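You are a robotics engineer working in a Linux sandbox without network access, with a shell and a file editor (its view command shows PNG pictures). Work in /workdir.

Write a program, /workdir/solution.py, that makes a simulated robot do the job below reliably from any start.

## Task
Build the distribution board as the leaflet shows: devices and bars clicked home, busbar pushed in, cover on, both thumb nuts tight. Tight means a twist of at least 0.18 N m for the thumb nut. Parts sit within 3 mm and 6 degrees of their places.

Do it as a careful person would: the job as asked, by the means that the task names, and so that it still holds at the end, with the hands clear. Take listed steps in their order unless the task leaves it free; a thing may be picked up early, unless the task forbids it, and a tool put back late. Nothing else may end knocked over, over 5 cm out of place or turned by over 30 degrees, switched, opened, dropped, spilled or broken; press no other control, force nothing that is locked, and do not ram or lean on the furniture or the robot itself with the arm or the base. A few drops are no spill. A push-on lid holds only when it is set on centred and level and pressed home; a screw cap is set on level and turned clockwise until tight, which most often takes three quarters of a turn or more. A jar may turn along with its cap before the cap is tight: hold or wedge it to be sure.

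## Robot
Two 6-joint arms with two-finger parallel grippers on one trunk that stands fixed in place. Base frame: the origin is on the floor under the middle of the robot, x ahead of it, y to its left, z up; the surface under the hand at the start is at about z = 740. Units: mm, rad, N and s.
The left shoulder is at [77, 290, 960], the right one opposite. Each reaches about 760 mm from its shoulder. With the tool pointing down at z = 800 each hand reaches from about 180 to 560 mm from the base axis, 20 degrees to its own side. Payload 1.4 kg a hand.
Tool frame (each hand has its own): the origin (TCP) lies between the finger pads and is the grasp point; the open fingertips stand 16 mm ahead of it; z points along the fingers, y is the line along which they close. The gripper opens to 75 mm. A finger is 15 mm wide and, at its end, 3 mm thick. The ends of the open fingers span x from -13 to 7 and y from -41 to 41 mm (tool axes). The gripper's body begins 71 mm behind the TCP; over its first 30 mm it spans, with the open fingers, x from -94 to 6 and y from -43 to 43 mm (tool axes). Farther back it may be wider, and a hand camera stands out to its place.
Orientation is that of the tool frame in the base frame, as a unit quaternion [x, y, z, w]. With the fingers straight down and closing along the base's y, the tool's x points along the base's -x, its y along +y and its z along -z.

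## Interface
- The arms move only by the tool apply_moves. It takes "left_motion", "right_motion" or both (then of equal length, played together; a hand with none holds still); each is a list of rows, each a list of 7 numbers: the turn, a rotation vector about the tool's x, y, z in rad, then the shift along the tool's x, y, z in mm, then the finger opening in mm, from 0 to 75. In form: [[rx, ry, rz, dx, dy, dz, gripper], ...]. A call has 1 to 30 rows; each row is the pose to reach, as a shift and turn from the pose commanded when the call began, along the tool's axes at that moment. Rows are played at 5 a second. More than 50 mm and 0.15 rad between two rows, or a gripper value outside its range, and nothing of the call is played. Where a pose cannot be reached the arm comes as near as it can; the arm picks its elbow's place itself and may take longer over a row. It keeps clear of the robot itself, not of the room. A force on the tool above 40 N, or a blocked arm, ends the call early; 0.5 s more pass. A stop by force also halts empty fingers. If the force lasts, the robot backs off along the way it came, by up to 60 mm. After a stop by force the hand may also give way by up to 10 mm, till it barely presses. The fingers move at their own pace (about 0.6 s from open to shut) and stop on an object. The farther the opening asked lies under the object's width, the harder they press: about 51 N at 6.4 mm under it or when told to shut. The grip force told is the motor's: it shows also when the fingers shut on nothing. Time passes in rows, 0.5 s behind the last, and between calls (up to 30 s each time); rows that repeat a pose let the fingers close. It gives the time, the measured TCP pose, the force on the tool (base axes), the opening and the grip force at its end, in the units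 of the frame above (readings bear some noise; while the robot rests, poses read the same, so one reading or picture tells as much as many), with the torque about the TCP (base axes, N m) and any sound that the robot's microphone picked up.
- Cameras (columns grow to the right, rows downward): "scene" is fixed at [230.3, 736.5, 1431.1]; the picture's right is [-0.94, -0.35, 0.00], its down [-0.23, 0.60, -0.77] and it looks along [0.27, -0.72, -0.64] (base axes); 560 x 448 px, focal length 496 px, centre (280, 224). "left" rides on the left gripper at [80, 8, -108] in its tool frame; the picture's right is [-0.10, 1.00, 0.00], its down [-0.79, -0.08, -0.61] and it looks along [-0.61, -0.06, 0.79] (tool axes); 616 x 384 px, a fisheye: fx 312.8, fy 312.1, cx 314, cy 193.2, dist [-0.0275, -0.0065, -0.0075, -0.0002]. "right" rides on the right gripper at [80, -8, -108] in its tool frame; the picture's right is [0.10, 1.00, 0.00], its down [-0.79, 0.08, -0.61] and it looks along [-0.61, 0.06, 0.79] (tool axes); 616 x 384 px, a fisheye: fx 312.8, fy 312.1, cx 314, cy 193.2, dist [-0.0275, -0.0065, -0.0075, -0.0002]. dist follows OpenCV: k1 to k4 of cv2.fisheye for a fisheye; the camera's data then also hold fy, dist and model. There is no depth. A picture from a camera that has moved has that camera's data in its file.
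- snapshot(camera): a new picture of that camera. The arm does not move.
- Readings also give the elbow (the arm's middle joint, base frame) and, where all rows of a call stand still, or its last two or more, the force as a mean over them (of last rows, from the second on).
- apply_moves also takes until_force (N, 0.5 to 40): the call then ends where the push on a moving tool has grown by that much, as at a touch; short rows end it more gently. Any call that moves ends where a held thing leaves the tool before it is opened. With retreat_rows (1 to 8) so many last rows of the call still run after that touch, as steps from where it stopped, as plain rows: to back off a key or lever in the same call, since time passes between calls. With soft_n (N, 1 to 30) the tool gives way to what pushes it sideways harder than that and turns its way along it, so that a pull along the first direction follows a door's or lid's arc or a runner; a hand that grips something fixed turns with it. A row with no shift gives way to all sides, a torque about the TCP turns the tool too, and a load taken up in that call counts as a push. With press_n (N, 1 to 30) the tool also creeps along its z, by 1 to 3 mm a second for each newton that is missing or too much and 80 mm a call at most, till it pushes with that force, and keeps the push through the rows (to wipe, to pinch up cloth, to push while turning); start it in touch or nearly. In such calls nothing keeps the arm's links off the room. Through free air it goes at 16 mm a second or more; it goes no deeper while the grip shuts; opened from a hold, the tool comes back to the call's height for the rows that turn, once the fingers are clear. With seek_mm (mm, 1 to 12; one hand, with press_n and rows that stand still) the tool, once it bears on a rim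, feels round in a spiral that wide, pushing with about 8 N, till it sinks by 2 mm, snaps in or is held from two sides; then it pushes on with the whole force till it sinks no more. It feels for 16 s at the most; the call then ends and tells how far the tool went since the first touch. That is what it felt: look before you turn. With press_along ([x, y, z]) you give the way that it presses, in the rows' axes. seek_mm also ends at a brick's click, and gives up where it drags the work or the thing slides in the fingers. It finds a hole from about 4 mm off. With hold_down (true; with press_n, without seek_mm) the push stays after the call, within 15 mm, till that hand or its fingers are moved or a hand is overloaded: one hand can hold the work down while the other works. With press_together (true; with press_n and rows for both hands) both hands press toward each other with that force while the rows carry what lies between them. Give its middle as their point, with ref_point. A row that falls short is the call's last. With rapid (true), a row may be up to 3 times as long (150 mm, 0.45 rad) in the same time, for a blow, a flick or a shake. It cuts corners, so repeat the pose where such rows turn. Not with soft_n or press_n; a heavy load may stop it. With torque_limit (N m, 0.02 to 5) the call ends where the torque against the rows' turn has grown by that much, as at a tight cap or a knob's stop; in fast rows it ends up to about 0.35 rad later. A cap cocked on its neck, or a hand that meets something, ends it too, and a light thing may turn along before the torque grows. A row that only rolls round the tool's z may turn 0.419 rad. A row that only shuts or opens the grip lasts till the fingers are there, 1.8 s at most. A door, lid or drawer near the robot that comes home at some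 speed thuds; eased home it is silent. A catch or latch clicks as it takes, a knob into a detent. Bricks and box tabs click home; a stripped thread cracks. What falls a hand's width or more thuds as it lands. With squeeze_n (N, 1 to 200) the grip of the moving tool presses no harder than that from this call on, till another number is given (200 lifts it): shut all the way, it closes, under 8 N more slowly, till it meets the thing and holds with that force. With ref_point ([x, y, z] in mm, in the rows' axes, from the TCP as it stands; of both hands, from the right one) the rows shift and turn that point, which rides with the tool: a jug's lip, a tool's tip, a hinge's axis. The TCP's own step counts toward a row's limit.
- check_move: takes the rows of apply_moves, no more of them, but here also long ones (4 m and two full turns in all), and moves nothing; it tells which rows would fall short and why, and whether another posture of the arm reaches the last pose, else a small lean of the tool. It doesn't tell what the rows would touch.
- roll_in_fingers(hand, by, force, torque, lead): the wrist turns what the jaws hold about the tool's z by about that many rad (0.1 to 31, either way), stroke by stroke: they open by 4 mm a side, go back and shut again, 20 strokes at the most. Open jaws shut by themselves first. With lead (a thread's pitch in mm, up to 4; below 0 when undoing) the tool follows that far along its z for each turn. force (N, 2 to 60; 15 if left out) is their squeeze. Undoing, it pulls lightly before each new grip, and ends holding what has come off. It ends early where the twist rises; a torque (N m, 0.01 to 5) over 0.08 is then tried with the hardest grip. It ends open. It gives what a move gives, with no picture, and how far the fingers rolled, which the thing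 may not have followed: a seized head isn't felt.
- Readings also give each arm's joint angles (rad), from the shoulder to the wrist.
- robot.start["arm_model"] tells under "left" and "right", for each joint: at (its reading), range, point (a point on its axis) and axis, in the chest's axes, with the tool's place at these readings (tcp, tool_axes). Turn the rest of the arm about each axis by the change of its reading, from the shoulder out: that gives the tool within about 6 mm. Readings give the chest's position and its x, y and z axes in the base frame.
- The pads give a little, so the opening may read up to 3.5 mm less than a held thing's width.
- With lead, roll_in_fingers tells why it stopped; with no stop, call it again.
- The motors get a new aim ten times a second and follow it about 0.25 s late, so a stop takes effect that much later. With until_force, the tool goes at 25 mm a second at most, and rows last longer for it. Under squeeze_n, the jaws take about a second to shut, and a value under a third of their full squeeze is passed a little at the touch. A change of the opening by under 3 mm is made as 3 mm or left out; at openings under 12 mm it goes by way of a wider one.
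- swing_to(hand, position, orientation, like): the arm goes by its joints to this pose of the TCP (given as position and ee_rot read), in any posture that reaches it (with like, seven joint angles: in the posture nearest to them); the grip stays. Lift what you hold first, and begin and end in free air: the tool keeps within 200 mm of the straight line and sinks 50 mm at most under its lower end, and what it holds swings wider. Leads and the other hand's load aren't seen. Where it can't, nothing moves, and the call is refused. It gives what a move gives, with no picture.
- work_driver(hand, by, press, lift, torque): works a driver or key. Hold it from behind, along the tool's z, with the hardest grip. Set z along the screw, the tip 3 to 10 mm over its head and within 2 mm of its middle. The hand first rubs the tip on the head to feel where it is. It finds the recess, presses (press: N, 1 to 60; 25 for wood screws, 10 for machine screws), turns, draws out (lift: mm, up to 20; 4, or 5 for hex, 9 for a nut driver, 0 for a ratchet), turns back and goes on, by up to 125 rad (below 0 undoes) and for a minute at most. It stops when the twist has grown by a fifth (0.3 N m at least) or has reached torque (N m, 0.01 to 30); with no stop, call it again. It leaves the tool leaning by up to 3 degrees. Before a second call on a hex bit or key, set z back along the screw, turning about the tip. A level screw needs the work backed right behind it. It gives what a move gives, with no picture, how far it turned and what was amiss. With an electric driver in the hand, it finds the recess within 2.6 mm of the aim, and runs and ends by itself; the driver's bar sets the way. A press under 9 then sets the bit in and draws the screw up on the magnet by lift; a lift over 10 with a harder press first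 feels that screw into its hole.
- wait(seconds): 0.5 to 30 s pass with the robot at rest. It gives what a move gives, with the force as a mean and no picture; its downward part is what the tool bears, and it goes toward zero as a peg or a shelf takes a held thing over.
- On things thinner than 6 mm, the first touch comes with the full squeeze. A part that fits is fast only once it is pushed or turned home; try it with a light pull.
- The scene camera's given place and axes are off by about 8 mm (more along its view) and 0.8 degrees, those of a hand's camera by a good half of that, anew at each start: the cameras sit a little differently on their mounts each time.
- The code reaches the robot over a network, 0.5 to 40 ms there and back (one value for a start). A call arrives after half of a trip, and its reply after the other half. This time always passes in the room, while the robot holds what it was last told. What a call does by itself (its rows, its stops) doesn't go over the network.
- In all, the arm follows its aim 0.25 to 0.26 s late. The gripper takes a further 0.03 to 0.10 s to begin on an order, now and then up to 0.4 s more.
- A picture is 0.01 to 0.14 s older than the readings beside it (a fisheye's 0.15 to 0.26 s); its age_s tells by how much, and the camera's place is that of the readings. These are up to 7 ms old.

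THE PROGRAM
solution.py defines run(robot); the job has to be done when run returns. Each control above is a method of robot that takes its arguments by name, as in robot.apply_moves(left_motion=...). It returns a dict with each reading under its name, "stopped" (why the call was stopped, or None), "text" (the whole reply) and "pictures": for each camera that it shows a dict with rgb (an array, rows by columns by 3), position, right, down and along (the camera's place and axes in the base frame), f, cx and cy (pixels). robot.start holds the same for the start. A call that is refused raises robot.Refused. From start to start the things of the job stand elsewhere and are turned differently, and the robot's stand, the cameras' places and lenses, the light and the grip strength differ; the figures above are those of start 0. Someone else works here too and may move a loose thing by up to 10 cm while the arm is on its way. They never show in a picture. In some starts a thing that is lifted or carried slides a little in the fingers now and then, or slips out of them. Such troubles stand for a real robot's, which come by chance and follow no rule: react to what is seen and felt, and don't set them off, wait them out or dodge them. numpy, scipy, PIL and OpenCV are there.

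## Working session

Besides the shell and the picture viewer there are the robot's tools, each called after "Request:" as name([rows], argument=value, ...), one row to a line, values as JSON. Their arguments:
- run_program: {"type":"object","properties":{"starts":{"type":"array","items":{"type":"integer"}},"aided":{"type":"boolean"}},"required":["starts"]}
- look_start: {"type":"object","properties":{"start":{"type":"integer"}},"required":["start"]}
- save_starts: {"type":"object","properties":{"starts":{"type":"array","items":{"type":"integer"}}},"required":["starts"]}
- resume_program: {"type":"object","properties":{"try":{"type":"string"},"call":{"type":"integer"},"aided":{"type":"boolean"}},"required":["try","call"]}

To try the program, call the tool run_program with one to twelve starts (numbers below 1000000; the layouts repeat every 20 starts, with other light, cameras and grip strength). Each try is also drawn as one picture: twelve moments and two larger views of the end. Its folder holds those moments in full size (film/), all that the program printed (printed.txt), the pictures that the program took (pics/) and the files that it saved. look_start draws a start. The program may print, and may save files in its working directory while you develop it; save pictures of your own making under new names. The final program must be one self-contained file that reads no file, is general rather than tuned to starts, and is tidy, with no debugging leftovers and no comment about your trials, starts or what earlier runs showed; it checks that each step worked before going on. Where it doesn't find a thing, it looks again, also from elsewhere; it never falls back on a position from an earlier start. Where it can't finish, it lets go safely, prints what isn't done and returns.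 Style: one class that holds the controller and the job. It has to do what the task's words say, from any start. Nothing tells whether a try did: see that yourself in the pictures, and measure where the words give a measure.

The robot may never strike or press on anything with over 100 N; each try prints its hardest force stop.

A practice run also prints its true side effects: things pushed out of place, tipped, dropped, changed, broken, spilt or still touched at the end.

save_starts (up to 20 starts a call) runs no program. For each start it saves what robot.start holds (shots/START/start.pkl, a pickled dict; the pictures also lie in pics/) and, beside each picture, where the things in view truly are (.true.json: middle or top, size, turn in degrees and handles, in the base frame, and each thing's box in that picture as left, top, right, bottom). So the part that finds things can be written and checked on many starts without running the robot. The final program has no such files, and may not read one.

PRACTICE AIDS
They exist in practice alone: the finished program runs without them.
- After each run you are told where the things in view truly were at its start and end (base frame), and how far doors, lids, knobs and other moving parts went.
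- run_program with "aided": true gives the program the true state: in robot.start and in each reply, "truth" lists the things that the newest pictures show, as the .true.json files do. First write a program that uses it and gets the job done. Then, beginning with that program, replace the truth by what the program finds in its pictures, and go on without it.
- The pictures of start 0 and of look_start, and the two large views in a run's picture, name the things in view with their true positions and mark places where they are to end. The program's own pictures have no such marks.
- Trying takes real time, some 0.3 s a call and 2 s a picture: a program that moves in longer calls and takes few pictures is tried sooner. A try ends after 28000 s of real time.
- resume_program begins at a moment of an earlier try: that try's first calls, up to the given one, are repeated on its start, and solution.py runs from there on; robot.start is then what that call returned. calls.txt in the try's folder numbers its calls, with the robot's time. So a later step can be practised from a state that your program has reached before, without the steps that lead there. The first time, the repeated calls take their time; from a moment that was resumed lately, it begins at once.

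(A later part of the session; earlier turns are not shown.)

View /workdir/tmp/m.png

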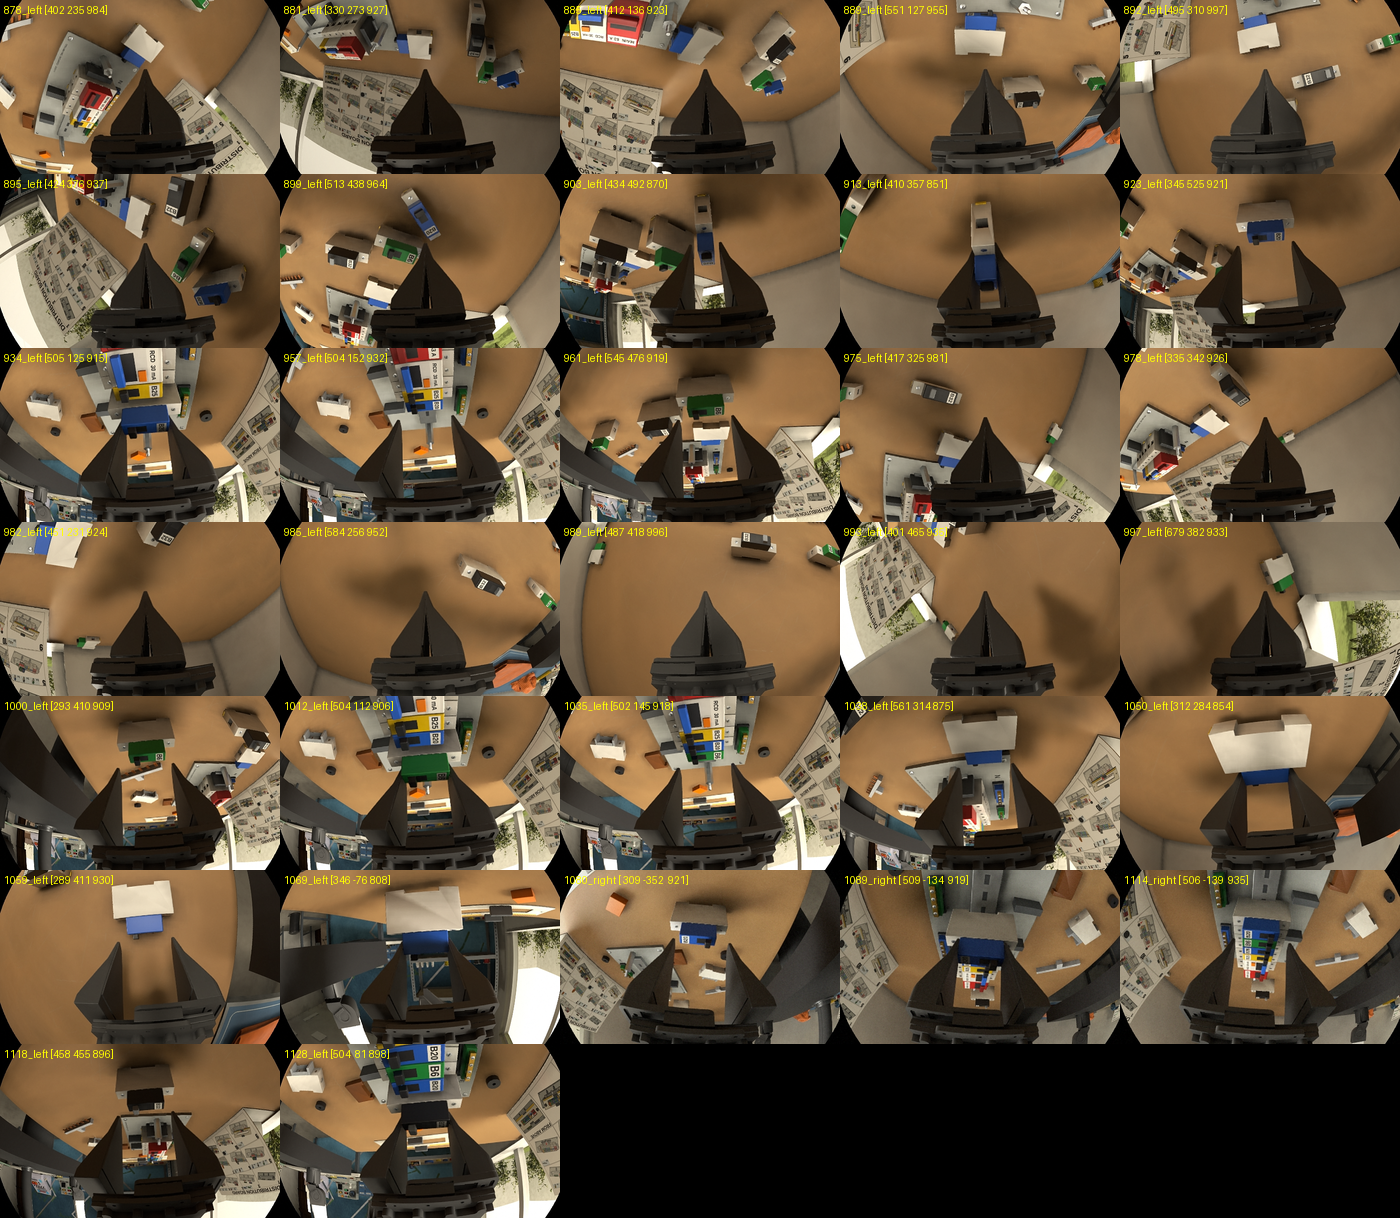

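```bash
cd /workdir && wc -l src/*.py && cat src/p_handle.py
```

```text
   182 src/a_geom.py
   154 src/b_models.py
   254 src/c_vision.py
   245 src/d_arm.py
   310 src/e_detect.py
   126 src/f_hunt.py
   334 src/m_job.py
   131 src/n_find.py
   191 src/o_plan.py
   344 src/p_handle.py
   128 src/q_nuts.py
    81 src/r_job.py
     3 src/z_run.py
  2483 total
    # ---- handling parts

    def best_fit(self, views, form, expected, starts, others, firm, enough):
        """Fits a shape from one start after another, till one of them shows enough of its edges."""
        best = Record(score=-1)
        for start in starts:
            best = max(best, fit_pose(views, form, start, REACHES, others, firm, expected), key=lambda fit: fit.score)
            if best.score > enough:
                break
        return best

    def refit(self, part, view, spread=15):
        """Fits a loose part, whose place is known within some millimetres, to a view."""
        starts = [shift(x, y) @ part.pose for x, y in itertools.product((0, -spread / 2, spread / 2), repeat=2)]
        return self.best_fit([view], part.sort.form, part.pose, starts, self.things(without=part),
                             leeway(part.sort, part.pose, spread, 10), 0.55)

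    def locate(self, part, view, spread=15):
        """The pose at which a view shows a loose part, or None if it is gone. A hidden part is taken on trust;
        one that is not where it was may have tipped over, so it has to show clearly."""
        fit = self.refit(part, view, spread)
        gain, area = colour_gain(view, part.sort.form, fit.pose, self.things(without=part), 2)
        self.log("refit", part.sort.name, fit.score, gain / (area + 1), fit.count, fit.pose[:3, 3] - part.pose[:3, 3], apart(fit.pose, part.pose)[1])  # dev
        if fit.count < 20:
            return part.pose
        needed = 0.3 if apart(fit.pose, part.pose)[0] < 8 else 0.55
        if credit(Record(edges=fit.score, colours=gain / (area + 1))) < needed or gain < -0.25 * area:
            self.lose(part)
            return None
        part.pose = grounded(part.sort, fit.pose) if resting(part.sort, part.pose) else fit.pose
        return fit.pose

    def check_grip(self, view):
        """Finds how the part sits in the fingers; tells whether that is about as expected."""
        arm = view.arm
        form, expected = arm.held.sort.form, self.pose(arm)
        firm = firmness(arm.grip @ shift(*PAD), (4, 0.4, 4), (1, 6, 1))
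        fits = [fit_pose([view], form, expected, (5, 3, 2, 2), self.things(), firm, expected)]

        def merit(option):
            """A fit counts less if it lies far off, or if it hides some of the edges that it has to explain."""
            shown = min(option.count / fits[0].count, 1)
            return option.score * shown ** 0.5 - np.dot(apart(option.pose, expected), (0.01, 0.005))

        for slide in np.eye(4), shift(z=6), shift(x=6), shift(x=-6), *(turn(Y, tilt) for tilt in (-10, 10, -22, 22)):
            start = self.tool(arm) @ shift(*PAD) @ slide @ shift(*-PAD) @ inverse(arm.grip)
            fits.append(fit_pose([view], form, start, REACHES, self.things(), firm, expected))
            if merit(fits[-1]) > 0.45:
                break
        fit = max(fits, key=merit)
        self.log("grip", fit.score, fit.count, untwist(inverse(arm.grip) @ inverse(fit.pose) @ self.tool(arm)) * [1, 1, 1, 57, 57, 57])  # dev
        arm.grip = inverse(fit.pose) @ self.tool(arm)
        return apart(fit.pose, expected)[0] < 5

    def holding(self, arm):
        """Tells whether a hand still holds its part; if not, that part counts as lost."""
        if self.slipped(arm):
            self.log("LOST", arm.held.sort.name, self.read(arm, "width"), arm.width)  # dev
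            part, tool = arm.held, self.tool(arm)
            self.let_go(arm)
            self.lose(part)
            self.mishaps.append((arm, tool))
        return arm.held is not None

    def take_aim(self, part, move):
        """Brings the open hand before a loose part; gives the tool pose that takes it, or None if the move won't do."""
        def tool_at(pose):
            return skewed(pose @ move.grip, move.skew)

        arm, planned = move.arm, tool_at(part.pose)
        sight = unit(middle_of(part) - (planned @ shift(z=-HOVER) @ arm.mount)[:3, 3])
        # A low camera hardly tells how far away a part is, so it looks from above first.
        overview = sight[2] > -0.55 and self.look_at(arm, middle_of(part), 0.4 * sight - Z, 200)
        if overview and self.locate(part, overview) is None:
            return None
        hover = tool_at(part.pose) @ shift(z=-HOVER)
        if not self.travel(arm, self.posture(arm, hover), min(move.width + SPARE, 75)):
            return None
        seen = self.locate(part, self.snap(arm), 2 if overview else 15)
        if seen is None or np.greater(apart(tool_at(seen), hover @ shift(z=HOVER)), (16, 10)).any():
            return None
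        cost = self.holding_cost(arm, tool_at(part.pose), move.width, self.obstacles(without=part))
        self.log("aim", cost, move.taking, apart(tool_at(part.pose), planned)[0])  # dev
        return tool_at(seen) if cost < move.taking + 4 or apart(tool_at(part.pose), planned)[0] < 3 else None

    def pick(self, part, move, lift=18):
        """Takes a loose part; tells whether it is held."""
        arm, planned = move.arm, skewed(part.pose @ move.grip, move.skew)
        tool = self.take_aim(part, move)
        if tool is None:
            self.log("REPLAN")  # dev
            self.mishaps.append((arm, planned))
            return False
        arrived = (self.settle(arm, tool @ shift(z=-22), 1.6)
                   and np.linalg.norm(self.servo(arm, tool @ shift(z=-8))) < 9
                   and self.settle(arm, tool, 1.2, tries=3))
        if not arrived:
            self.log("BLOCKED PICK")  # dev
            self.mishaps.append((arm, planned))
            self.glide(arm, tool @ shift(z=-HOVER))
            return False
        off = untwist(inverse(tool) @ self.tool(arm))
        self.hold(arm, 2, 0)
        self.hold(arm, 2)
        arm.held, arm.grip, arm.width = part, move.grip @ twist(off * (1, 0, 1, 0, 1, 0)), move.width
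        self.loose = [other for other in self.loose if other is not part]
        if self.holding(arm):
            self.glide(arm, shift(z=lift) @ self.pose(arm))
        return self.holding(arm)

    def let_go(self, arm, force=(0, 0, 0)):
        """Eases off, down to some force, opens the fingers and draws them back."""
        part, pose = arm.held, self.pose(arm)
        eased = self.bearing(arm, pose, np.array(force))
        part.pose, arm.held, arm.grip = pose, None, np.eye(4)
        self.aim_at(arm, eased + 0.5 * arm.trim, 25.0)
        tool = self.tool(arm)
        self.hold(arm, 2, min(max(arm.width, self.read(arm, "width")) + SPARE, 75))
        self.glide(arm, tool @ shift(z=-HOVER), 14.0)

    def set_down(self, arm, place):
        """Stands the held part on the table; tells whether the hand is free."""
        part = arm.held
        arrived = self.travel(arm, self.posture(arm, shift(z=20) @ place))
        if arrived:
            self.check_grip(self.snap(arm))
        tool = shift(z=4) @ place @ arm.grip
        if not (arrived and np.isfinite(self.holding_cost(arm, tool, arm.width, self.obstacles()))):
            self.mishaps.append((arm, place @ arm.grip))
            return arm.held is None
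        self.settle(arm, shift(z=7) @ place, 2.0)
        self.push(arm, shift(z=-2) @ place, -3 * Z, step=4.0)
        self.log("down", untwist(inverse(place) @ self.pose(arm)) * [1, 1, 1, 57, 57, 57])  # dev
        if self.holding(arm):
            self.let_go(arm)
            self.loose.append(part)
            part.pose = grounded(part.sort, part.pose)
            if apart(part.pose, place)[1] > 15:
                self.lose(part)
        return True

    def put_back(self, arm):
        """Sets the held part down wherever that is easiest, tilted if it has turned too far in the fingers.
        It may not be as it was taken to be, so it is then sought afresh. Tells whether the hand is free."""
        part, middle, solids = arm.held, arm.held.sort.middle, self.obstacles()
        level = self.free_places(part, ())[0]
        tilted = DOWN @ inverse(arm.grip)
        tilted = shift(*-carry(tilted, middle)[:2], -carry(tilted, part.sort.form.corners)[..., 2].min()) @ tilted
        places = np.concatenate([level, [shift(*carry(place, middle)[:2], TABLE_TOP) @ turn(Z, 40 * k) @ tilted
                                         for k, place in enumerate(level)]])
        tools = places @ arm.grip
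        costs = (self.reach_costs(arm, tools) + np.linalg.norm(tools[:, :3, 3] - self.tool(arm)[:3, 3], axis=1) / 200
                 + np.repeat((0, 15), len(level)) + [self.table_cost(tool, arm.width) for tool in tools])
        options = [(costs[k] + self.room_cost(arm, tools[k], arm.width, solids), k) for k in costs.argsort()[:80]]
        free = any(self.set_down(arm, places[k]) for cost, k in sorted(options)[:2] if np.isfinite(cost))
        self.log("PUTBACK", part.sort.name, free)  # dev
        if any(other is part for other in self.loose):
            self.lose(part)
        return free

    def drag(self, part):
        """Slides a part that is hard to take where it lies, with a fingertip on its top; tells whether it tried."""
        slide = self.plan_drag(part)
        if slide is None:
            return False
        arm, planned = slide.arm, middle_of(part)
        self.log("DRAG", part.sort.name, arm.name, planned, slide.way, slide.tool[:3, 2])  # dev
        arrived = self.travel(arm, self.posture(arm, shift(z=30) @ slide.tool @ shift(z=-20)), 0)
        seen = self.locate(part, self.snap(arm)) if arrived else None
        if seen is None or np.linalg.norm(carry(seen, part.sort.middle) - planned) > 15:
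            self.mishaps.append((arm, slide.tool))
            return True
        tool = shift(*carry(seen, part.sort.middle) - planned) @ slide.tool
        self.settle(arm, shift(z=8) @ tool, 1.5)
        self.push(arm, tool, -4 * Z, TIP)
        steps = np.linspace(0, slide.way, int(np.linalg.norm(slide.way) / 5))
        self.play(arm, [self.bearing(arm, shift(*step) @ tool, -4 * Z, TIP) + arm.trim for step in steps])
        self.glide(arm, shift(z=30) @ self.tool(arm))
        part.pose = shift(*slide.way) @ part.pose
        self.lose(part)
        return True

    # ---- fitting parts

    def sight_assembly(self, view, others):
        """The pose of the board as one view finds it, which is the most exact for that hand near that place."""
        form = joined([(BOARD, np.eye(4))] + [(part.sort.form, part.seat) for part in self.mounted])
        others = others + [(part.sort.form, part.pose) for part in self.loose]
        starts = [shift(*view.camera[:3, :2] @ step) @ self.board for step in itertools.product((0, -6, 6), repeat=2)]
        fit = self.best_fit([view], form, self.board, starts, others, firmness(np.eye(4), 2.5, 0.3), 0.4)
        self.log("local board", fit.score, fit.count, untwist(inverse(self.board) @ fit.pose) * [1, 1, 1, 57, 57, 57])  # dev
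        return fit.pose

    def before(self, sort, seat, distance, aside=0.0):
        """The pose on the board of a part that is on its way into a seat."""
        return shift(*aside * sort.entry.aside - distance * sort.entry.way) @ seat

    def stand_by(self, arm, seat):
        """The posture in which a held part waits near its seat for the last look."""
        sort, solids, balls = arm.held.sort, self.obstacles(), self.riding_balls(arm, ())
        postures = [self.posture(arm, self.board @ self.before(sort, seat, sort.entry.lead + extra, aside))
                    for extra, aside in ((5, 14), (5, 9), (17, 14), (17, 9), (32, 9))]
        rooms = [min(self.gap(arm, angles, solids, balls), 9, 200 * slack(arm.chain, angles)) for angles in postures]
        return postures[np.argmax(rooms)]

    def ease_in(self, arm, board, seat):
        """Creeps up to a seat, and enters it only once the part is in line; tells whether the way was free."""
        sort = arm.held.sort
        way, depth = board[:3, :3] @ sort.entry.way, sort.entry.depth
        if not self.settle(arm, board @ self.before(sort, seat, sort.entry.lead, 5), 1.5, tries=4):
            return False
        for distance in np.arange(sort.entry.lead - 5, depth + 7, -5):
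            self.servo(arm, board @ self.before(sort, seat, distance, 5))
        distance = depth + 6.0
        while distance > 0:
            miss = self.servo(arm, board @ self.before(sort, seat, distance, 0.3))
            astray = np.linalg.norm(np.cross(miss, way))
            if astray > 7 or miss @ way < -11:
                return False
            distance -= 5 if distance < depth - 4 else 2.2 if astray < 0.9 or distance < depth + 1 else 0.6
        return True

    def drive(self, arm, pose, way, forces, point=(0, 0, 0)):
        """Pushes harder and harder till something clicks, then eases off."""
        for force in forces:
            whole = self.push(arm, pose, force * way, point)
            self.log("PUSH", force, untwist(inverse(pose) @ self.pose(arm)) * [1, 1, 1, 57, 57, 57])  # dev
            if self.clicks > 0 or not whole:
                break
        self.push(arm, pose, 2 * way, point)

    def inspect(self, arm, part, seat):
        """Looks at a part that should be in its seat; tells whether it shows near there, and the board's pose."""
        view = self.snap(arm)
        board = self.sight_assembly(view, [(part.sort.form, self.board @ seat)])
        others = [(form, board @ inverse(self.board) @ pose) for form, pose in self.fixtures()]
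        starts = [board @ self.before(part.sort, seat, distance, aside)
                  for distance, aside in ((0, 0), (5, 0), (part.sort.entry.depth, 0), (0, 6), (0, 12))]
        fit = self.best_fit([view], part.sort.form, starts[0], starts, others, firmness(np.eye(4), 4, 3), 0.5)
        self.log("INSPECT", part.sort.name, fit.score, fit.count, untwist(inverse(board @ seat) @ fit.pose) * [1, 1, 1, 57, 57, 57])  # dev
        part.pose = self.board @ inverse(board) @ fit.pose
        return fit.score > 0.25, board

    def press_home(self, part, seat, board):
        """Presses a part that lies in its seat with shut fingers; tells whether it clicked."""
        way, spot = board[:3, :3] @ part.sort.entry.way, carry(board @ seat, part.sort.entry.button)
        solids = solids_of(self.furniture() + self.things() + [(part.sort.form, self.board @ seat)])
        best = self.fingertip([carry(self.board @ seat, part.sort.entry.button)], way, solids)
        self.log("PRESS", best.cost, best.cost < 99 and (best.arm.name, best.tool[:3, 2]))  # dev
        if not np.isfinite(best.cost):
            return False
        arm, tool = best.arm, shift(*spot) @ best.tool
        self.loose.append(part)
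        away = shift(*-14 * way) @ tool @ shift(z=-10)
        arrived = self.travel(arm, self.posture(arm, away), 0)
        self.loose.pop()
        if not arrived:
            self.mishaps.append((arm, tool))
            return False
        tool = self.sight_assembly(self.snap(arm), [(part.sort.form, part.pose)]) @ inverse(board) @ tool
        self.settle(arm, shift(*-5 * way) @ tool, 1.0)
        self.servo(arm, tool)
        self.drive(arm, tool, unit(2 * way + tool[:3, 2]), (6, 14, 20, 24, 28, 32), TIP)
        self.glide(arm, away)
        return self.clicks > 0

    def press_in(self, arm, board, seat):
        """Pushes the held part, which has entered its seat, as far as it goes; tells whether it is in, or nearly."""
        entry = arm.held.sort.entry
        way, snug = board[:3, :3] @ entry.way, board[:3, :3] @ entry.snug

        def near(short):
            miss = (board @ seat - self.pose(arm))[:3, 3]
            self.log("SHORT", miss @ way, np.linalg.norm(np.cross(miss, way)), self.clicks > 0)  # dev
            return self.clicks > 0 or miss @ way < short and np.linalg.norm(np.cross(miss, way)) < short + 2

        if snug.any():
            self.push(arm, board @ seat, 0.5 * way + 4 * snug, step=8.0)
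        self.push(arm, board @ seat, 5 * way + 2 * snug)
        if near(7) and self.clicks <= 0:
            self.drive(arm, board @ seat, way, (9,) if entry.button is None else (10, 15, 19, 23, 27))
        return near(3.5)

    def push_in(self, arm, board, seat):
        """Puts the held part into a seat, and tells whether it is home; one that sticks is drawn back."""
        part, entry = arm.held, arm.held.sort.entry
        entered = self.ease_in(arm, board, seat) and self.press_in(arm, board, seat)
        self.log("ENTERED", entered, self.clicks > 0)  # dev
        if not self.holding(arm):
            return self.clicks > 0
        if not (entered or self.clicks > 0):
            arm.trim = np.zeros(6)
            self.glide(arm, board @ self.before(part.sort, inverse(board) @ self.pose(arm), entry.lead + 5, 2))
            return False
        self.let_go(arm, (entry.button is None) * 1.5 * board[:3, :3] @ entry.way)
        seen, board = self.inspect(arm, part, seat)
        placed = seen and np.less(apart(part.pose, self.board @ seat), (3.2, 5)).all()
        if self.clicks > 0:
            return True
        if placed and (entry.button is None or any(self.press_home(part, seat, board) for _ in range(2))):
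            return True
        self.loose.append(part)
        if not seen:
            self.lose(part)
        return False

    def tick_off(self, part, seat):
        part.seat, self.turned, self.clicks = seat, 0, 0
        self.mounted.append(part)

    def check_last(self):
        """After a catch has popped, presses the part that was fitted last home again or, if it is gone, seeks it."""
        part, self.clicks = self.mounted[-1], 0
        part.pose = self.board @ part.seat
        views = list(self.circle(self.readiest_arms(), middle_of(part), 4, 0.8))
        self.mounted.pop()
        self.log("AUDIT", part.sort.name, len(views), views and examine(part, views, self.things()).edges, views and examine(part, views, self.things()).colours)  # dev
        if views and credit(examine(part, views, self.things())) < 0.33:
            self.lose(part)
            self.find_missing()
        else:
            if part.sort.entry.button is not None:
                self.press_home(part, part.seat, self.board)
            self.tick_off(part, part.seat)

    def install(self, arm, seat):
        """Brings the held part into a seat, in a few goes. One that has slid far in the fingers gets a second look."""
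        part = arm.held
        for _ in range(4):
            if not (self.holding(arm) and self.travel(arm, self.stand_by(arm, seat))) or self.clicks < 0:
                break
            view = self.snap(arm)
            if not self.check_grip(view):
                continue
            board = self.sight_assembly(view, [(part.sort.form, self.pose(arm))])
            tool = self.board @ seat @ arm.grip
            hand = carry_balls(tool, np.vstack([arm.balls, finger_balls(arm.width)]))
            if clearance(self.obstacles(), hand) < -1.5 or slack_at(arm, tool) < -0.02:
                self.log("GRIP WONT DO")  # dev
                break
            if self.screw_on(arm, board @ seat) if part.sort is NUT else self.push_in(arm, board, seat):
                self.tick_off(part, seat)
                return
        self.mishaps.append((arm, self.board @ seat @ arm.grip))
```

```bash
cd /workdir && cat src/b_models.py; cat dev/res2.py
```

```text
# ---------------------------------------------------------------- the board and its parts
# Board frame: x along the rail to the right, y away from the robot, z up from the plate. Parts have the same axes.

COLOURS = {
    "table": (185, 135, 90), "plate": (170, 173, 172), "steel": (190, 190, 190), "slate": (75, 75, 76),
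    "grey": (135, 135, 136), "black": (48, 47, 46), "white": (225, 220, 208), "red": (190, 42, 38),
    "blue": (48, 85, 175), "green": (45, 135, 60), "yellow": (215, 175, 40), "orange": (235, 120, 35),
    "brown": (120, 68, 42), "brass": (195, 150, 60), "copper": (190, 105, 55),
}
PAINTS = list(COLOURS)
TABLE_TOP = 740.0
PLATE = 8.0


def rim(paint, x, y, z, wall):
    """Four walls around an opening, from their outer ranges."""
    return (box(paint, x, (y[0], y[0] + wall), z) + box(paint, x, (y[1] - wall, y[1]), z)
            + box(paint, (x[0], x[0] + wall), y, z) + box(paint, (x[1] - wall, x[1]), y, z))


def board_pieces():
    pieces = box("plate", 150, 85, (-PLATE, 0)) + box("steel", (-104.5, 118), 17.3, (0, 7))
    pieces += box("slate", (-114, -104.5), 25.5, (0, 35))
    for x in range(-90, 100, 25):
        pieces += box("slate", (x - 7, x + 7), 3, (6.9, 7.1))
    for x in (-29, 55):
        pieces += box("slate", (x - 6, x + 6), (-78, -40), (0, 20))
    for side in (-1, 1):
        pieces += rim("black", sorted((24 * side, 86.5 * side)), (53.8, 74.2), (0, 3.5), 2.8)
        pieces += prism("steel", 6, 7.5, (0, 49), shift(133 * side) @ turn(Z, 30))
        pieces += box("steel", 2.4, 2.4, (49, 65), shift(133 * side))
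    return pieces


BOARD = shape(board_pieces())
TABLE = shape(box("table", (100, 1000), 900, (TABLE_TOP - 50, TABLE_TOP)), spacing=500)
CLUTTER = shape(box("table", (100, 1000), 900, (0, TABLE_TOP + 80)), spacing=500)  # where parts not yet found may be
HEAP = shape(box("table", 130, 60, (0, 125)), spacing=500)  # where a part that fell on the board may be
LEAFLET_STAND = shape(box("white", (0, 150), 212, (0, 330), turn(Y, 25.7)), spacing=500)
TRUNK = shape(box("grey", (-200, 172), 440, (0, 862)) + box("grey", (-4, 124), (236, 364), (0, 1030))
              + box("grey", (-4, 124), (-364, -236), (0, 1030)), spacing=500)
SHELF = shape(box("grey", (-200, 166), 440, (840, 862)), spacing=500)  # the top of the trunk, which can hide the table


def rail_body(paint, half_width, half_length=38, height=46):
    """A housing with the notch that takes the rail."""
    return (box(paint, half_width, half_length, (5, height)) + box(paint, half_width, (-half_length, -18), (0, 5))
            + box(paint, half_width, (18, half_length), (0, 5)))


def device_pieces(half_width, nose, lever):
    half_lever = half_width - 3.4
    return (rail_body("white", half_width) + box(nose, half_width - 0.3, 22.3, (46, 68))
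            + box("black", half_lever - 0.6, (-15, 1), (67.9, 68.2)) + box(lever, half_lever, (-15.6, -9.3), (68, 75))
            + box("white", half_width - 1.2, (10.5, 19.8), (67.9, 68.2)))


def hold(axis, width, x=(0,), y=(0,), z=(0,)):
    """A way to take a part: the line along which the fingers close, the width there, and places for the pads."""
    return axis, width, list(itertools.product(x, y, z))


def way_in(depth, button=None, way=-Z, aside=(0, 0, 0), snug=(0, 0, 0), lead=8):
    """How a part goes into its seat: the way, how far before the seat it engages, the side that is free, the side
    where it abuts, and how much earlier it has to be in line. A part that has to click has a spot for a fingertip."""
    return Record(depth=depth, button=button, way=way, aside=np.array(aside, float), snug=snug, lead=depth + lead)


def onto_rail(button):
    return way_in(5, button, aside=(1, 0.25, 0), snug=-X, lead=18)


def kind(name, pieces, entry, holds, stances, twins=1, mark=None):
    """A sort of part. Stances are the ways it can rest on the table, and twins is its symmetry about z."""
    form = shape(pieces)
    return Record(name=name, grips=None, form=form, entry=entry, holds=holds, mark=mark,
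                  middle=(form.low + form.high) / 2, twins=[turn(Z, 360 * k / twins) for k in range(twins)],
                  stances=[shift(z=-carry(stance, form.corners)[..., 2].min()) @ stance for stance in stances])


def distinct(sorts):
    return list({sort.name: sort for sort in sorts}.values())


def housing_holds(half_width):
    return [hold(X, 2 * half_width, y=(-24, 0, 24), z=(34,)),
            hold(Z, 46, np.array([-4, 0, 4]) * (half_width // 8), (-33, 33), (23,))]


def device(name, half_width, nose, lever, extra=()):
    holds = [hold(Y, 44.6, x=np.arange(-6.0, 6.1, 3) * (half_width // 8), z=(59.5, 62)),
             hold(X, 2 * half_width, z=(56,))]
    return kind(name, device_pieces(half_width, nose, lever) + list(extra), onto_rail((-3 * (half_width > 9), 10, 68)),
                holds + housing_holds(half_width), [UPRIGHT, *ON_SIDE, *ON_END], mark=CLIP)


def breaker(colour):
    return device(colour + " breaker", 8.8, colour, "grey" if colour == "black" else "black")


def terminal_bar(name, colour):
    return kind(name, box(colour, 28, 7, (0, 15.5)) + box("brass", 25, 3.4, (15.5, 21.5)), way_in(3.5, (0, 0, 22.5)),
                [hold(X, 56, y=(-5, -2.5, 0, 2.5, 5), z=(8, 12, 16)), hold(Y, 14, z=(11, 15)),
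                 hold(Z, 21.5, (-12, 0, 12), (-5, -3, 3, 5), (10.7,))], [UPRIGHT, turn(X, 90)], twins=2)


UPRIGHT, UPSIDE_DOWN = np.eye(4), turn(X, 180)
ON_SIDE, ON_END = [turn(Y, -90), turn(Y, 90)], [turn(X, 90), turn(X, -90)]
# Small yellow or green marks tell which way round a part lies: their poses, and the turns that keep the part's outline.
CLIP = Record(pose=shift(0, -39.6, 1.5) @ turn(X, 90), flips=[UPRIGHT, turn(Z, 180)])
STRIPE = Record(pose=shift(60, -50, 2.5), flips=CLIP.flips)
WINDOW = Record(pose=shift(z=32) @ turn(Z, 90), flips=[shift(z=16) @ turn(X, 90 * k) @ shift(z=-16) for k in range(4)])

MAIN_SWITCH = device("main switch", 17.7, "red", "red")
LEAKAGE_BREAKER = device("earth leakage breaker", 17.7, "white", "blue", box("orange", (5, 14), (3, 9), (68, 70.3)))
YELLOW, BLUE, GREEN, BLACK = (breaker(colour) for colour in ("yellow", "blue", "green", "black"))
NEUTRAL_BAR, EARTH_BAR = terminal_bar("neutral bar", "blue"), terminal_bar("earth bar", "green")
SOCKET = kind("arrester socket", rail_body("white", 8.8)
              + [piece for side in (-1, 1) for piece in box("grey", 8.8, sorted((17.8 * side, 22 * side)), (46, 62))
                 + box("grey", sorted((7 * side, 8.8 * side)), 17.8, (46, 54.5))],
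              onto_rail((0, 0, 46)), [hold(Y, 44, x=(-6, -3, 0, 3, 6), z=(57, 59))] + housing_holds(8.8),
              [UPRIGHT, *ON_SIDE, *ON_END, UPSIDE_DOWN], mark=CLIP)
END_STOP = kind("end stop", rail_body("brown", 4.9, 26, 34), onto_rail((0.5, 0, 34)),
                [hold(Y, 52, x=(-8, -5, -2, 0, 2, 5, 8), z=(17, 25)), hold(Z, 29, (5, 7), z=(19.5,)),
                 hold(X, 9.8, z=(22,))], [UPRIGHT, ON_SIDE[0], UPSIDE_DOWN], twins=2)
CARTRIDGE = kind("arrester cartridge", box("orange", 6.3, 17, (0, 32)) + box("green", 3.5, 7, (31.9, 32.2)),
                 way_in(16, (0, 0, 32)),
                 [hold(Y, 34, x=(-6, -3, 0, 3, 6), z=(16, 26, 29)), hold(Z, 32, x=(-5, -3, 3, 5), z=(16,)),
                  hold(X, 12.6, z=(20, 24))], [UPRIGHT, ON_SIDE[0], *ON_END, UPSIDE_DOWN], twins=2, mark=WINDOW)
BUSBAR = kind("busbar", box("grey", 63, 5, (0, 14)) + box("grey", 8, (-24, -5), (0, 14))
              + [piece for x in range(-54, 55, 18) for piece in box("copper", (x - 3, x + 3), (5, 16), (6, 8))],
              way_in(11, way=Y, aside=Z),
              [hold(X, 16, y=(-16, -19), z=(9, 11, 13)), hold(Y, 29, y=(-9.5,), z=(17,))], [UPRIGHT])
COVER = kind("cover", [piece for side in (-1, 1) for piece in
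                       box("white", 147, sorted((23.5 * side, 58 * side)), (0, 2.5))
                       + box("white", sorted((105 * side, 147 * side)), 23.5, (0, 2.5))
                       + box("slate", 23, sorted((42.5 * side, 53.5 * side)), (2.5, 22.5))
                       + box("yellow", sorted((28 * side, 143 * side)), (-55, -45), (2.4, 2.6))],
             way_in(31), [hold(Y, 11, y=(-48, 48), z=(14,)), hold(X, 46, y=(-48, 48), z=(14,))], [UPRIGHT], mark=STRIPE)
STUD_TOP = 13.5  # how far a stud stands out of the cover
NUT = kind("thumb nut", prism("black", 12, 13.1, (3, 12.5)) + prism("brass", 8, 7.5, (0, 3)), way_in(STUD_TOP),
           [hold(turn(Z, angle)[:3, 1], 25.3, z=(9.5, 11.5) if angle % 90 else (3, 6, 9.5, 11.5))
            for angle in range(0, 180, 30)], [UPRIGHT, UPSIDE_DOWN, ON_END[0]], twins=12)

# The leaflet's steps: each part with its seat on the board.
RAIL_LEVEL = 2.0
BREAKERS = (YELLOW, BLUE, GREEN, BLUE, BLACK, GREEN)
LEAFLET = [(NEUTRAL_BAR, shift(-55.2, 64)), (EARTH_BAR, shift(55.2, 64)),
           (MAIN_SWITCH, shift(-86.5, 0, RAIL_LEVEL)), (LEAKAGE_BREAKER, shift(-50.5, 0, RAIL_LEVEL)),
           *((sort, shift(-23.5 + 18 * k, 0, RAIL_LEVEL)) for k, sort in enumerate(BREAKERS)),
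           (SOCKET, shift(84.5, 0, RAIL_LEVEL)), (END_STOP, shift(98.5, 0, RAIL_LEVEL)),
           (CARTRIDGE, shift(84.5, 0, RAIL_LEVEL + 46)), (BUSBAR, shift(12.5, -43, 20)), (COVER, shift(z=49)),
           (NUT, shift(-133, 0, 51.5)), (NUT, shift(133, 0, 51.5))]
SORTS = distinct(sort for sort, _ in LEAFLET)
def run(robot):
    b,_=restore(robot,RUN,CALL)
    b.clicks=0; BoardBuilder.look_round=lambda s:True
    if LOSE: b.lose(b.loose[-1])
    tick=BoardBuilder.tick_off
    def stop(self,p,s):
        tick(self,p,s)
        if len(self.mounted)>=UPTO: raise ValueError('enough')
    BoardBuilder.tick_off=stop
    b.work()
```

```bash
cd /workdir && cat src/d_arm.py; sed -n 1,400p src/r_job.py
```

```text
# ---------------------------------------------------------------- the arm
# Its angles are: heading, shoulder, elbow, wrist pitch, wrist sway and roll.

JOINTS = [0, 1, 3, 4, 5, 6]
STIFFNESS = np.array([80e3, 80e3, 80e3, 10e3, 10e3, 10e3])  # N mm per rad
# How far the readings may be off: joint offsets, sag of shoulder, pitch and sway, the arm's foot, the tool.
ERROR_SPREAD = np.r_[np.radians([1.0, 0.7, 0.7, 4.0, 1.5, 4.0, 0.4, 0.9, 0.7]),
                     4.0, 4.0, 4.0, np.radians([0.5, 0.5, 0.01]), 1.5, 1.5, 2.0, np.radians([0.5, 0.5, 0.5])]


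def chain_of(model, chest):
    """The measures and angle limits of an arm from the robot's model of it."""
    point, axis = np.array(model["point"])[JOINTS] + chest, np.array(model["axis"])[JOINTS]
    tool = frame(np.transpose(model["tool_axes"]), model["tcp"] + chest)
    wrist = point[5] + axis[5] * (axis[5] @ (point[4] - point[5]))
    chain = Record(foot=np.r_[point[0, :2], point[1, 2]], lead=np.linalg.norm((point[1] - point[0])[:2]),
                   links=np.linalg.norm(np.diff([*point[1:4], wrist], axis=0), axis=1),
                   wrist=carry(inverse(tool), wrist))
    angles = angles_of(chain, tool)
    nudged = tool_pose(chain, angles + 0.01 * np.eye(6))
    sense = np.sign((untwist(nudged @ inverse(tool))[:, 3:] * axis).sum(1))
    travel = np.array(model["range"])[JOINTS] - np.array(model["at"])[JOINTS, None]
    chain.limits = np.sort(angles[:, None] + sense[:, None] * travel).T
    return chain


def joint_points(chain, angles):
    """Places of shoulder, elbow, pitch joint and wrist."""
    heading, slopes = angles[..., :1], np.cumsum(angles[..., 1:4], -1)[..., None]
    outward = np.cos(heading) * X + np.sin(heading) * Y
    links = chain.links[:, None] * (np.sin(slopes) * outward[..., None, :] + np.cos(slopes) * Z)
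    return np.cumsum(np.concatenate([(chain.foot + chain.lead * outward)[..., None, :], links], -2), -2)


def tool_pose(chain, angles):
    points = joint_points(chain, angles)
    heading, sway, roll = angles[..., :1], angles[..., 4:5], angles[..., 5:]
    side, link = np.cos(heading) * Y - np.sin(heading) * X, unit(points[..., 3, :] - points[..., 2, :])
    back, ahead = np.cross(side, link), np.cos(sway) * link + np.sin(sway) * side
    front = np.cos(roll) * back + np.sin(roll) * np.cross(ahead, back)
    pose = np.zeros(angles.shape[:-1] + (4, 4)) + np.eye(4)
    pose[..., :3, :3] = np.stack([front, np.cross(ahead, front), ahead], -1)
    pose[..., :3, 3] = points[..., 3, :] - pose[..., :3, :3] @ chain.wrist
    return pose


def angles_of(chain, pose):
    """The inverse of tool_pose; out of reach the arm comes out stretched."""
    wrist = pose[..., :3, :3] @ chain.wrist + pose[..., :3, 3] - chain.foot
    front, ahead = pose[..., :3, 0], pose[..., :3, 2]
    outward = unit(wrist * (1, 1, 0))
    side = np.cross(Z, outward)
    link = unit(ahead - dot(ahead, side)[..., None] * side)
    joint = wrist - chain.links[2] * link
    far, high, (upper, fore) = dot(joint, outward) - chain.lead, joint[..., 2], chain.links[:2]
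    elbow = np.arccos(np.clip((far ** 2 + high ** 2 - upper ** 2 - fore ** 2) / (2 * upper * fore), -1, 1))
    shoulder = np.arctan2(far, high) - np.arctan2(fore * np.sin(elbow), upper + fore * np.cos(elbow))
    pitch = np.pi - np.arctan2(dot(link, outward), -link[..., 2]) - shoulder - elbow
    back = np.cross(side, link)
    return np.stack([np.arctan2(outward[..., 1], outward[..., 0]), shoulder, elbow, pitch,
                     np.arcsin(dot(ahead, side)), np.arctan2(dot(front, np.cross(ahead, back)), dot(front, back))], -1)


def slack(chain, angles):
    """Radians to the nearest joint limit; a nearly stretched elbow counts as one."""
    room = np.minimum(angles - chain.limits[0], chain.limits[1] - angles).min(-1)
    return np.minimum(room, angles[..., 2] - 0.3)


def limited(chain, angles, margin):
    return np.clip(angles, chain.limits[0] + margin, chain.limits[1] - margin)


def joint_errors(errors, angles):
    loads = np.sin([angles[..., 1] - 0.6, angles[..., 1:4].sum(-1), angles[..., 4]])
    return errors[:6] + np.moveaxis(loads, 0, -1) * errors[6:9] @ np.eye(6)[[1, 3, 4]]


def foot_error(chain, errors):
    return shift(*chain.foot) @ twist(errors[9:15]) @ shift(*-chain.foot)


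def true_pose(chain, errors, angles):
    """Where the tool really is when the motors read these angles."""
    return foot_error(chain, errors) @ tool_pose(chain, angles + joint_errors(errors, angles)) @ twist(errors[15:])


def motor_angles(chain, errors, pose):
    """The inverse of true_pose."""
    angles = angles_of(chain, inverse(foot_error(chain, errors)) @ pose @ inverse(twist(errors[15:])))
    return angles - joint_errors(errors, angles - joint_errors(errors, angles))


def slack_at(arm, tools):
    return slack(arm.chain, motor_angles(arm.chain, arm.errors, tools))


def aim_beyond(chain, errors, angles, point, force):
    """How far the soft motors must aim beyond some angles for a point of the tool to exert a force."""
    points = true_pose(chain, errors, angles + 1e-4 * np.eye(7, 6)) @ np.r_[point, 1]
    return (points[:6] - points[6])[:, :3] / 1e-4 @ force / STIFFNESS


def calibrate(arms, board):
    """Fits both arms' errors to their sightings of the board, and returns the board's pose."""
    size = len(ERROR_SPREAD)
    for _ in range(4):
        matrix = np.diag(np.r_[1e-4, 1e-4, 1, np.tile(ERROR_SPREAD ** -2, len(arms))])
        pull = -np.concatenate([np.zeros(3)] + [arm.errors / ERROR_SPREAD ** 2 for arm in arms])
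        for number, arm in enumerate(arms):
            if not arm.sightings:
                continue
            angles, seen, whiten = (np.array(column) for column in zip(*arm.sightings))

            def misses(errors, pose):
                steps = untwist(inverse(pose) @ true_pose(arm.chain, errors, angles) @ arm.mount @ seen)
                return (whiten @ steps[..., None])[..., 0]

            miss = misses(arm.errors, board)
            slopes = np.stack([misses(arm.errors, board @ twist(step)) - miss for step in 1e-4 * np.eye(6)[[0, 1, 5]]]
                              + [misses(arm.errors + step, board) - miss for step in 1e-4 * np.eye(size)], -1) / 1e-4
            weighted = slopes / np.sqrt(1 + dot(miss, miss) / 25)[:, None, None]
            rows = np.r_[0:3, 3 + number * size + np.arange(size)]
            matrix[np.ix_(rows, rows)] += np.einsum("nki,nkj->ij", weighted, slopes)
            pull[rows] -= np.einsum("nki,nk->i", weighted, miss)
        step = np.linalg.solve(matrix, pull)
        board = board @ twist([step[0], step[1], 0, 0, 0, step[2]])
        for arm, change in zip(arms, step[3:].reshape(-1, size)):
            arm.errors = arm.errors + change
    return board


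# ---------------------------------------------------------------- keeping clear of things

HOVER = 45.0  # how far the fingers stand back from a grip for the last look
SPARE = 10.0  # how much wider than a part the fingers open


@functools.cache
def finger_balls(opening):
    """Points (x, y, z, 0) on both fingers."""
    depths = np.r_[16:-12:-4.0, -14:-66:-8.0]
    rear, thick = (np.interp(-depths, -FINGER[:, 0], FINGER[:, column]) for column in (1, 2))
    return np.array([(x, side * (opening / 2 + y), z, 0) for side in (-1, 1) for z, r, t in zip(depths, rear, thick)
                     for x in np.linspace(r, FINGER_FRONT, 3 + int(-r / 12)) for y in (0, t)])


def hand_balls(camera):
    """Balls (x, y, z, radius) that cover the gripper's body, its motor and the camera."""
    body = [(x, y, z, 10) for x in np.linspace(-85, -5, 6) for y in np.linspace(-35, 35, 5) for z in (-73, -88)]
    body += [(x, y, -54, 2) for x in (-91, -74) for y in np.linspace(-48, 48, 9)]
    motor = [(-44, 0, z, 32) for z in (-115, -140)]
    return np.array(body + motor + [(87, camera[1], -117, 19)] + [(x, 0, -118, 10) for x in (0, 20, 40, 60)])


def arm_balls(chain, angles):
    """Balls in the base frame that cover the forearm and the wrist."""
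    points = joint_points(chain, angles)
    blend = np.array([[0, 1, 0, 0], [0, 0.7, 0.3, 0], [0, 0.45, 0.55, 0], [0, 0.2, 0.8, 0], [0, 0, 1, 0], [0, 0, 0, 1]])
    side = np.cos(angles[0]) * Y - np.sin(angles[0]) * X
    motor = points[3] + 55 * np.cross(unit(points[3] - points[2]), side)
    return np.c_[np.vstack([blend @ points, motor]), [45, 40, 40, 40, 45, 42, 42]]


def carry_balls(pose, balls):
    return np.c_[carry(pose, balls[:, :3]), balls[:, 3]]


def swept(balls):
    """Balls that ride on the tool, along its way to a grip."""
    return np.vstack([balls - (0, 0, back, 0) for back in (0, HOVER / 2, HOVER)])


def solids_of(items):
    """All the solid boxes of some (shape, pose) pairs."""
    return Record(centre=np.vstack([carry(pose, form.centre[form.solid]) for form, pose in items]),
                  axes=np.vstack([pose[:3, :3] @ form.axes[form.solid] for form, pose in items]),
                  half=np.vstack([form.half[form.solid] for form, _ in items]))


def clearance(solids, balls, enough=25.0):
    """The least gap between balls and solids, if it is less than enough."""
    low, high = (balls[:, :3] - balls[:, 3:]).min(0), (balls[:, :3] + balls[:, 3:]).max(0)
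    extent = (np.abs(solids.axes) @ solids.half[..., None])[..., 0] + enough
    near = ((solids.centre + extent > low) & (solids.centre - extent < high)).all(1)
    if not near.any():
        return enough
    nearby = Record(centre=solids.centre[near], axes=solids.axes[near], half=solids.half[near])
    return min(enough, (gaps(nearby, balls[:, :3]) - balls[:, 3:]).min())


# ---------------------------------------------------------------- ways to hold a part

REGRIP = 6.0  # the cost of setting a part down and taking it anew
PAD = np.array([-1.0, 0, 9])  # the middle of a fingertip's pad
TIP = np.array([1.0, 0, 16])
PAD_POINTS = np.array([(x, 0, z) for z in np.arange(15.0, -12, -2) for x in np.arange(6.0, -26, -2)
                       if x > np.interp(-z, -FINGER[:, 0], FINGER[:, 1])])


def grips_of(sort):
    """Tool poses in a part's frame that hold it, with their widths and a cost that grows as the pads touch less."""
    grips = []
    own = solids_of([(sort.form, np.eye(4))])
    for axis, width, places in sort.holds:
        ahead = -X if axis[2] else -Z
        square = frame(np.c_[np.cross(axis, ahead), axis, ahead], (0, 0, 0))
        balls = swept(np.vstack([finger_balls(width + SPARE), hand_balls((0, 0, 0))]))
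        for place, pitch, flip in itertools.product(places, range(-180, 180, 5), (0, 180)):
            pose = shift(*place) @ turn(axis, pitch) @ square @ turn(Z, flip) @ shift(*-PAD)
            touch = min((gaps(own, carry(pose, PAD_POINTS + side * (width / 2 - 1) * Y)).min(1) < 0).sum()
                        for side in (-1, 1))
            room = clearance(own, carry_balls(pose, balls), SPARE / 2) if touch >= 10 else 0
            if room > 1.5:
                grips.append((pose, width, (25 / touch) ** 2 + (3 / room) ** 3))
    poses, widths, costs = (np.array(column) for column in zip(*grips))
    return Record(poses=poses, widths=widths, costs=costs)


def penalty(room, needed, easy):
    """A cost that is 1 where there is easy room, and endless where there is less than is needed."""
    return np.where(room > needed, (easy / np.maximum(room, needed)) ** 2, np.inf)


def least(costs):
    return np.unravel_index(costs.argmin(), costs.shape)


def cheaper(*options):
    return min(options, key=lambda option: option.cost)


def cheapest_way(first, between, last, grip_costs):
    """The best way to a seat by one or two places on the table, from the costs of each arm's grips at the start,
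    at each place and at the seat. Gives the total for each first grip, and the way's (place, arm, grip) steps."""
    finishing = between + np.float32(last + grip_costs)
    detour = between + (finishing.min((1, 2), keepdims=True) + REGRIP)
    retaking = between + np.float32(np.minimum(last, detour.min(0)) + grip_costs)
    totals = between + np.float32(first) + (retaking.min((1, 2), keepdims=True) + REGRIP)
    chosen = least(totals)
    side, number = least(retaking[chosen[0]])
    steps, further = [chosen, (chosen[0], side, number)], detour[:, side, number].argmin()
    if detour[further, side, number] < last[side, number]:
        steps += [(further, side, number), (further, *least(finishing[further]))]
    return totals[chosen[0]], steps
    # ---- the job

    def seat_of(self, part):
        return next(seat for sort, seat in LEAFLET[len(self.mounted):] if sort is part.sort)

    def advance(self, part, aside=False, shunned=()):
        """Makes one move that brings a part nearer to its seat; tells whether there was any to make."""
        if self.on_stud(part):
            return self.finish_nut(part)
        move = self.plan(part, self.seat_of(part), aside, shunned)
        if not move.taking < 8 and len(shunned) < 2:
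            for other in self.in_the_way(part):
                if not any(other is spared for spared in shunned) and self.advance(other, True, (*shunned, part)):
                    return True
        if not (move.taking < 10 and np.isfinite(move.cost)) and self.drag(part):
            return True
        if not np.isfinite(move.cost):
            self.log("NONE", part.sort.name)  # dev
            return False
        self.log_plan(part, move)  # dev
        if self.pick(part, move):
            if move.place is None:
                self.install(move.arm, move.seat)
            else:
                self.set_down(move.arm, move.place)
        return True

    def part_to_clear(self):
        """A loose part that lies awry, or that the growing assembly would hide, or None."""
        for part in self.loose:
            if not (part.cleared or self.on_stud(part)):
                now, later = (self.grip_costs(part.sort, part.pose, self.fixed_obstacles(mounted)).min()
                              for mounted in (self.mounted, self.mounted_before(part.sort, self.seat_of(part))))
                if later > min(now + 0.7, 5) or not resting(part.sort, part.pose):
                    return part
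                part.cleared = True
        return None

    def next_part(self):
        """The part for the leaflet's next step: one that was left on the board, or else the easiest to take."""
        return min(self.needed(), key=lambda part: (resting(part.sort, part.pose),
                                                    self.grip_costs(part.sort, part.pose, self.obstacles(part)).min()))

    def build(self):
        """Works through the leaflet, till it is done or one step has taken too many tries."""
        done = tries = 0
        while len(self.mounted) < len(LEAFLET) and tries < 28:
            self.checkpoint("step")  # dev
            if not all(any(self.put_back(arm) for _ in range(3)) for arm in self.arms if arm.held):
                break
            self.find_missing()
            if self.clicks < 0 and self.mounted:
                self.check_last()
            if not self.needed():
                break
            part = self.part_to_clear() if tries < 14 else None
            if part:
                self.log("EARLY", part.sort.name)  # dev
                pose = part.pose
                part.cleared = not self.advance(part, True) or apart(pose, part.pose)[0] > 50
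            elif not self.advance(part := self.next_part()):
                self.lose(part)
                tries += 6
            done, tries = (len(self.mounted), 0) if len(self.mounted) > done else (done, tries + 1)

    def work(self):
        """Does the job, takes the hands clear, and tells what is not done."""
        try:
            if self.look_round():
                self.build()
            else:
                print("The board was not found.")
        except (self.robot.Refused, ValueError, IndexError) as error:
            import traceback; traceback.print_exc()  # dev
            print("Stopped:", error)
        for arm in self.readiest_arms():
            if arm.held:
                self.put_back(arm)
            self.park(arm)
        for sort, _ in LEAFLET[len(self.mounted):]:
            print("Not done:", sort.name)
```

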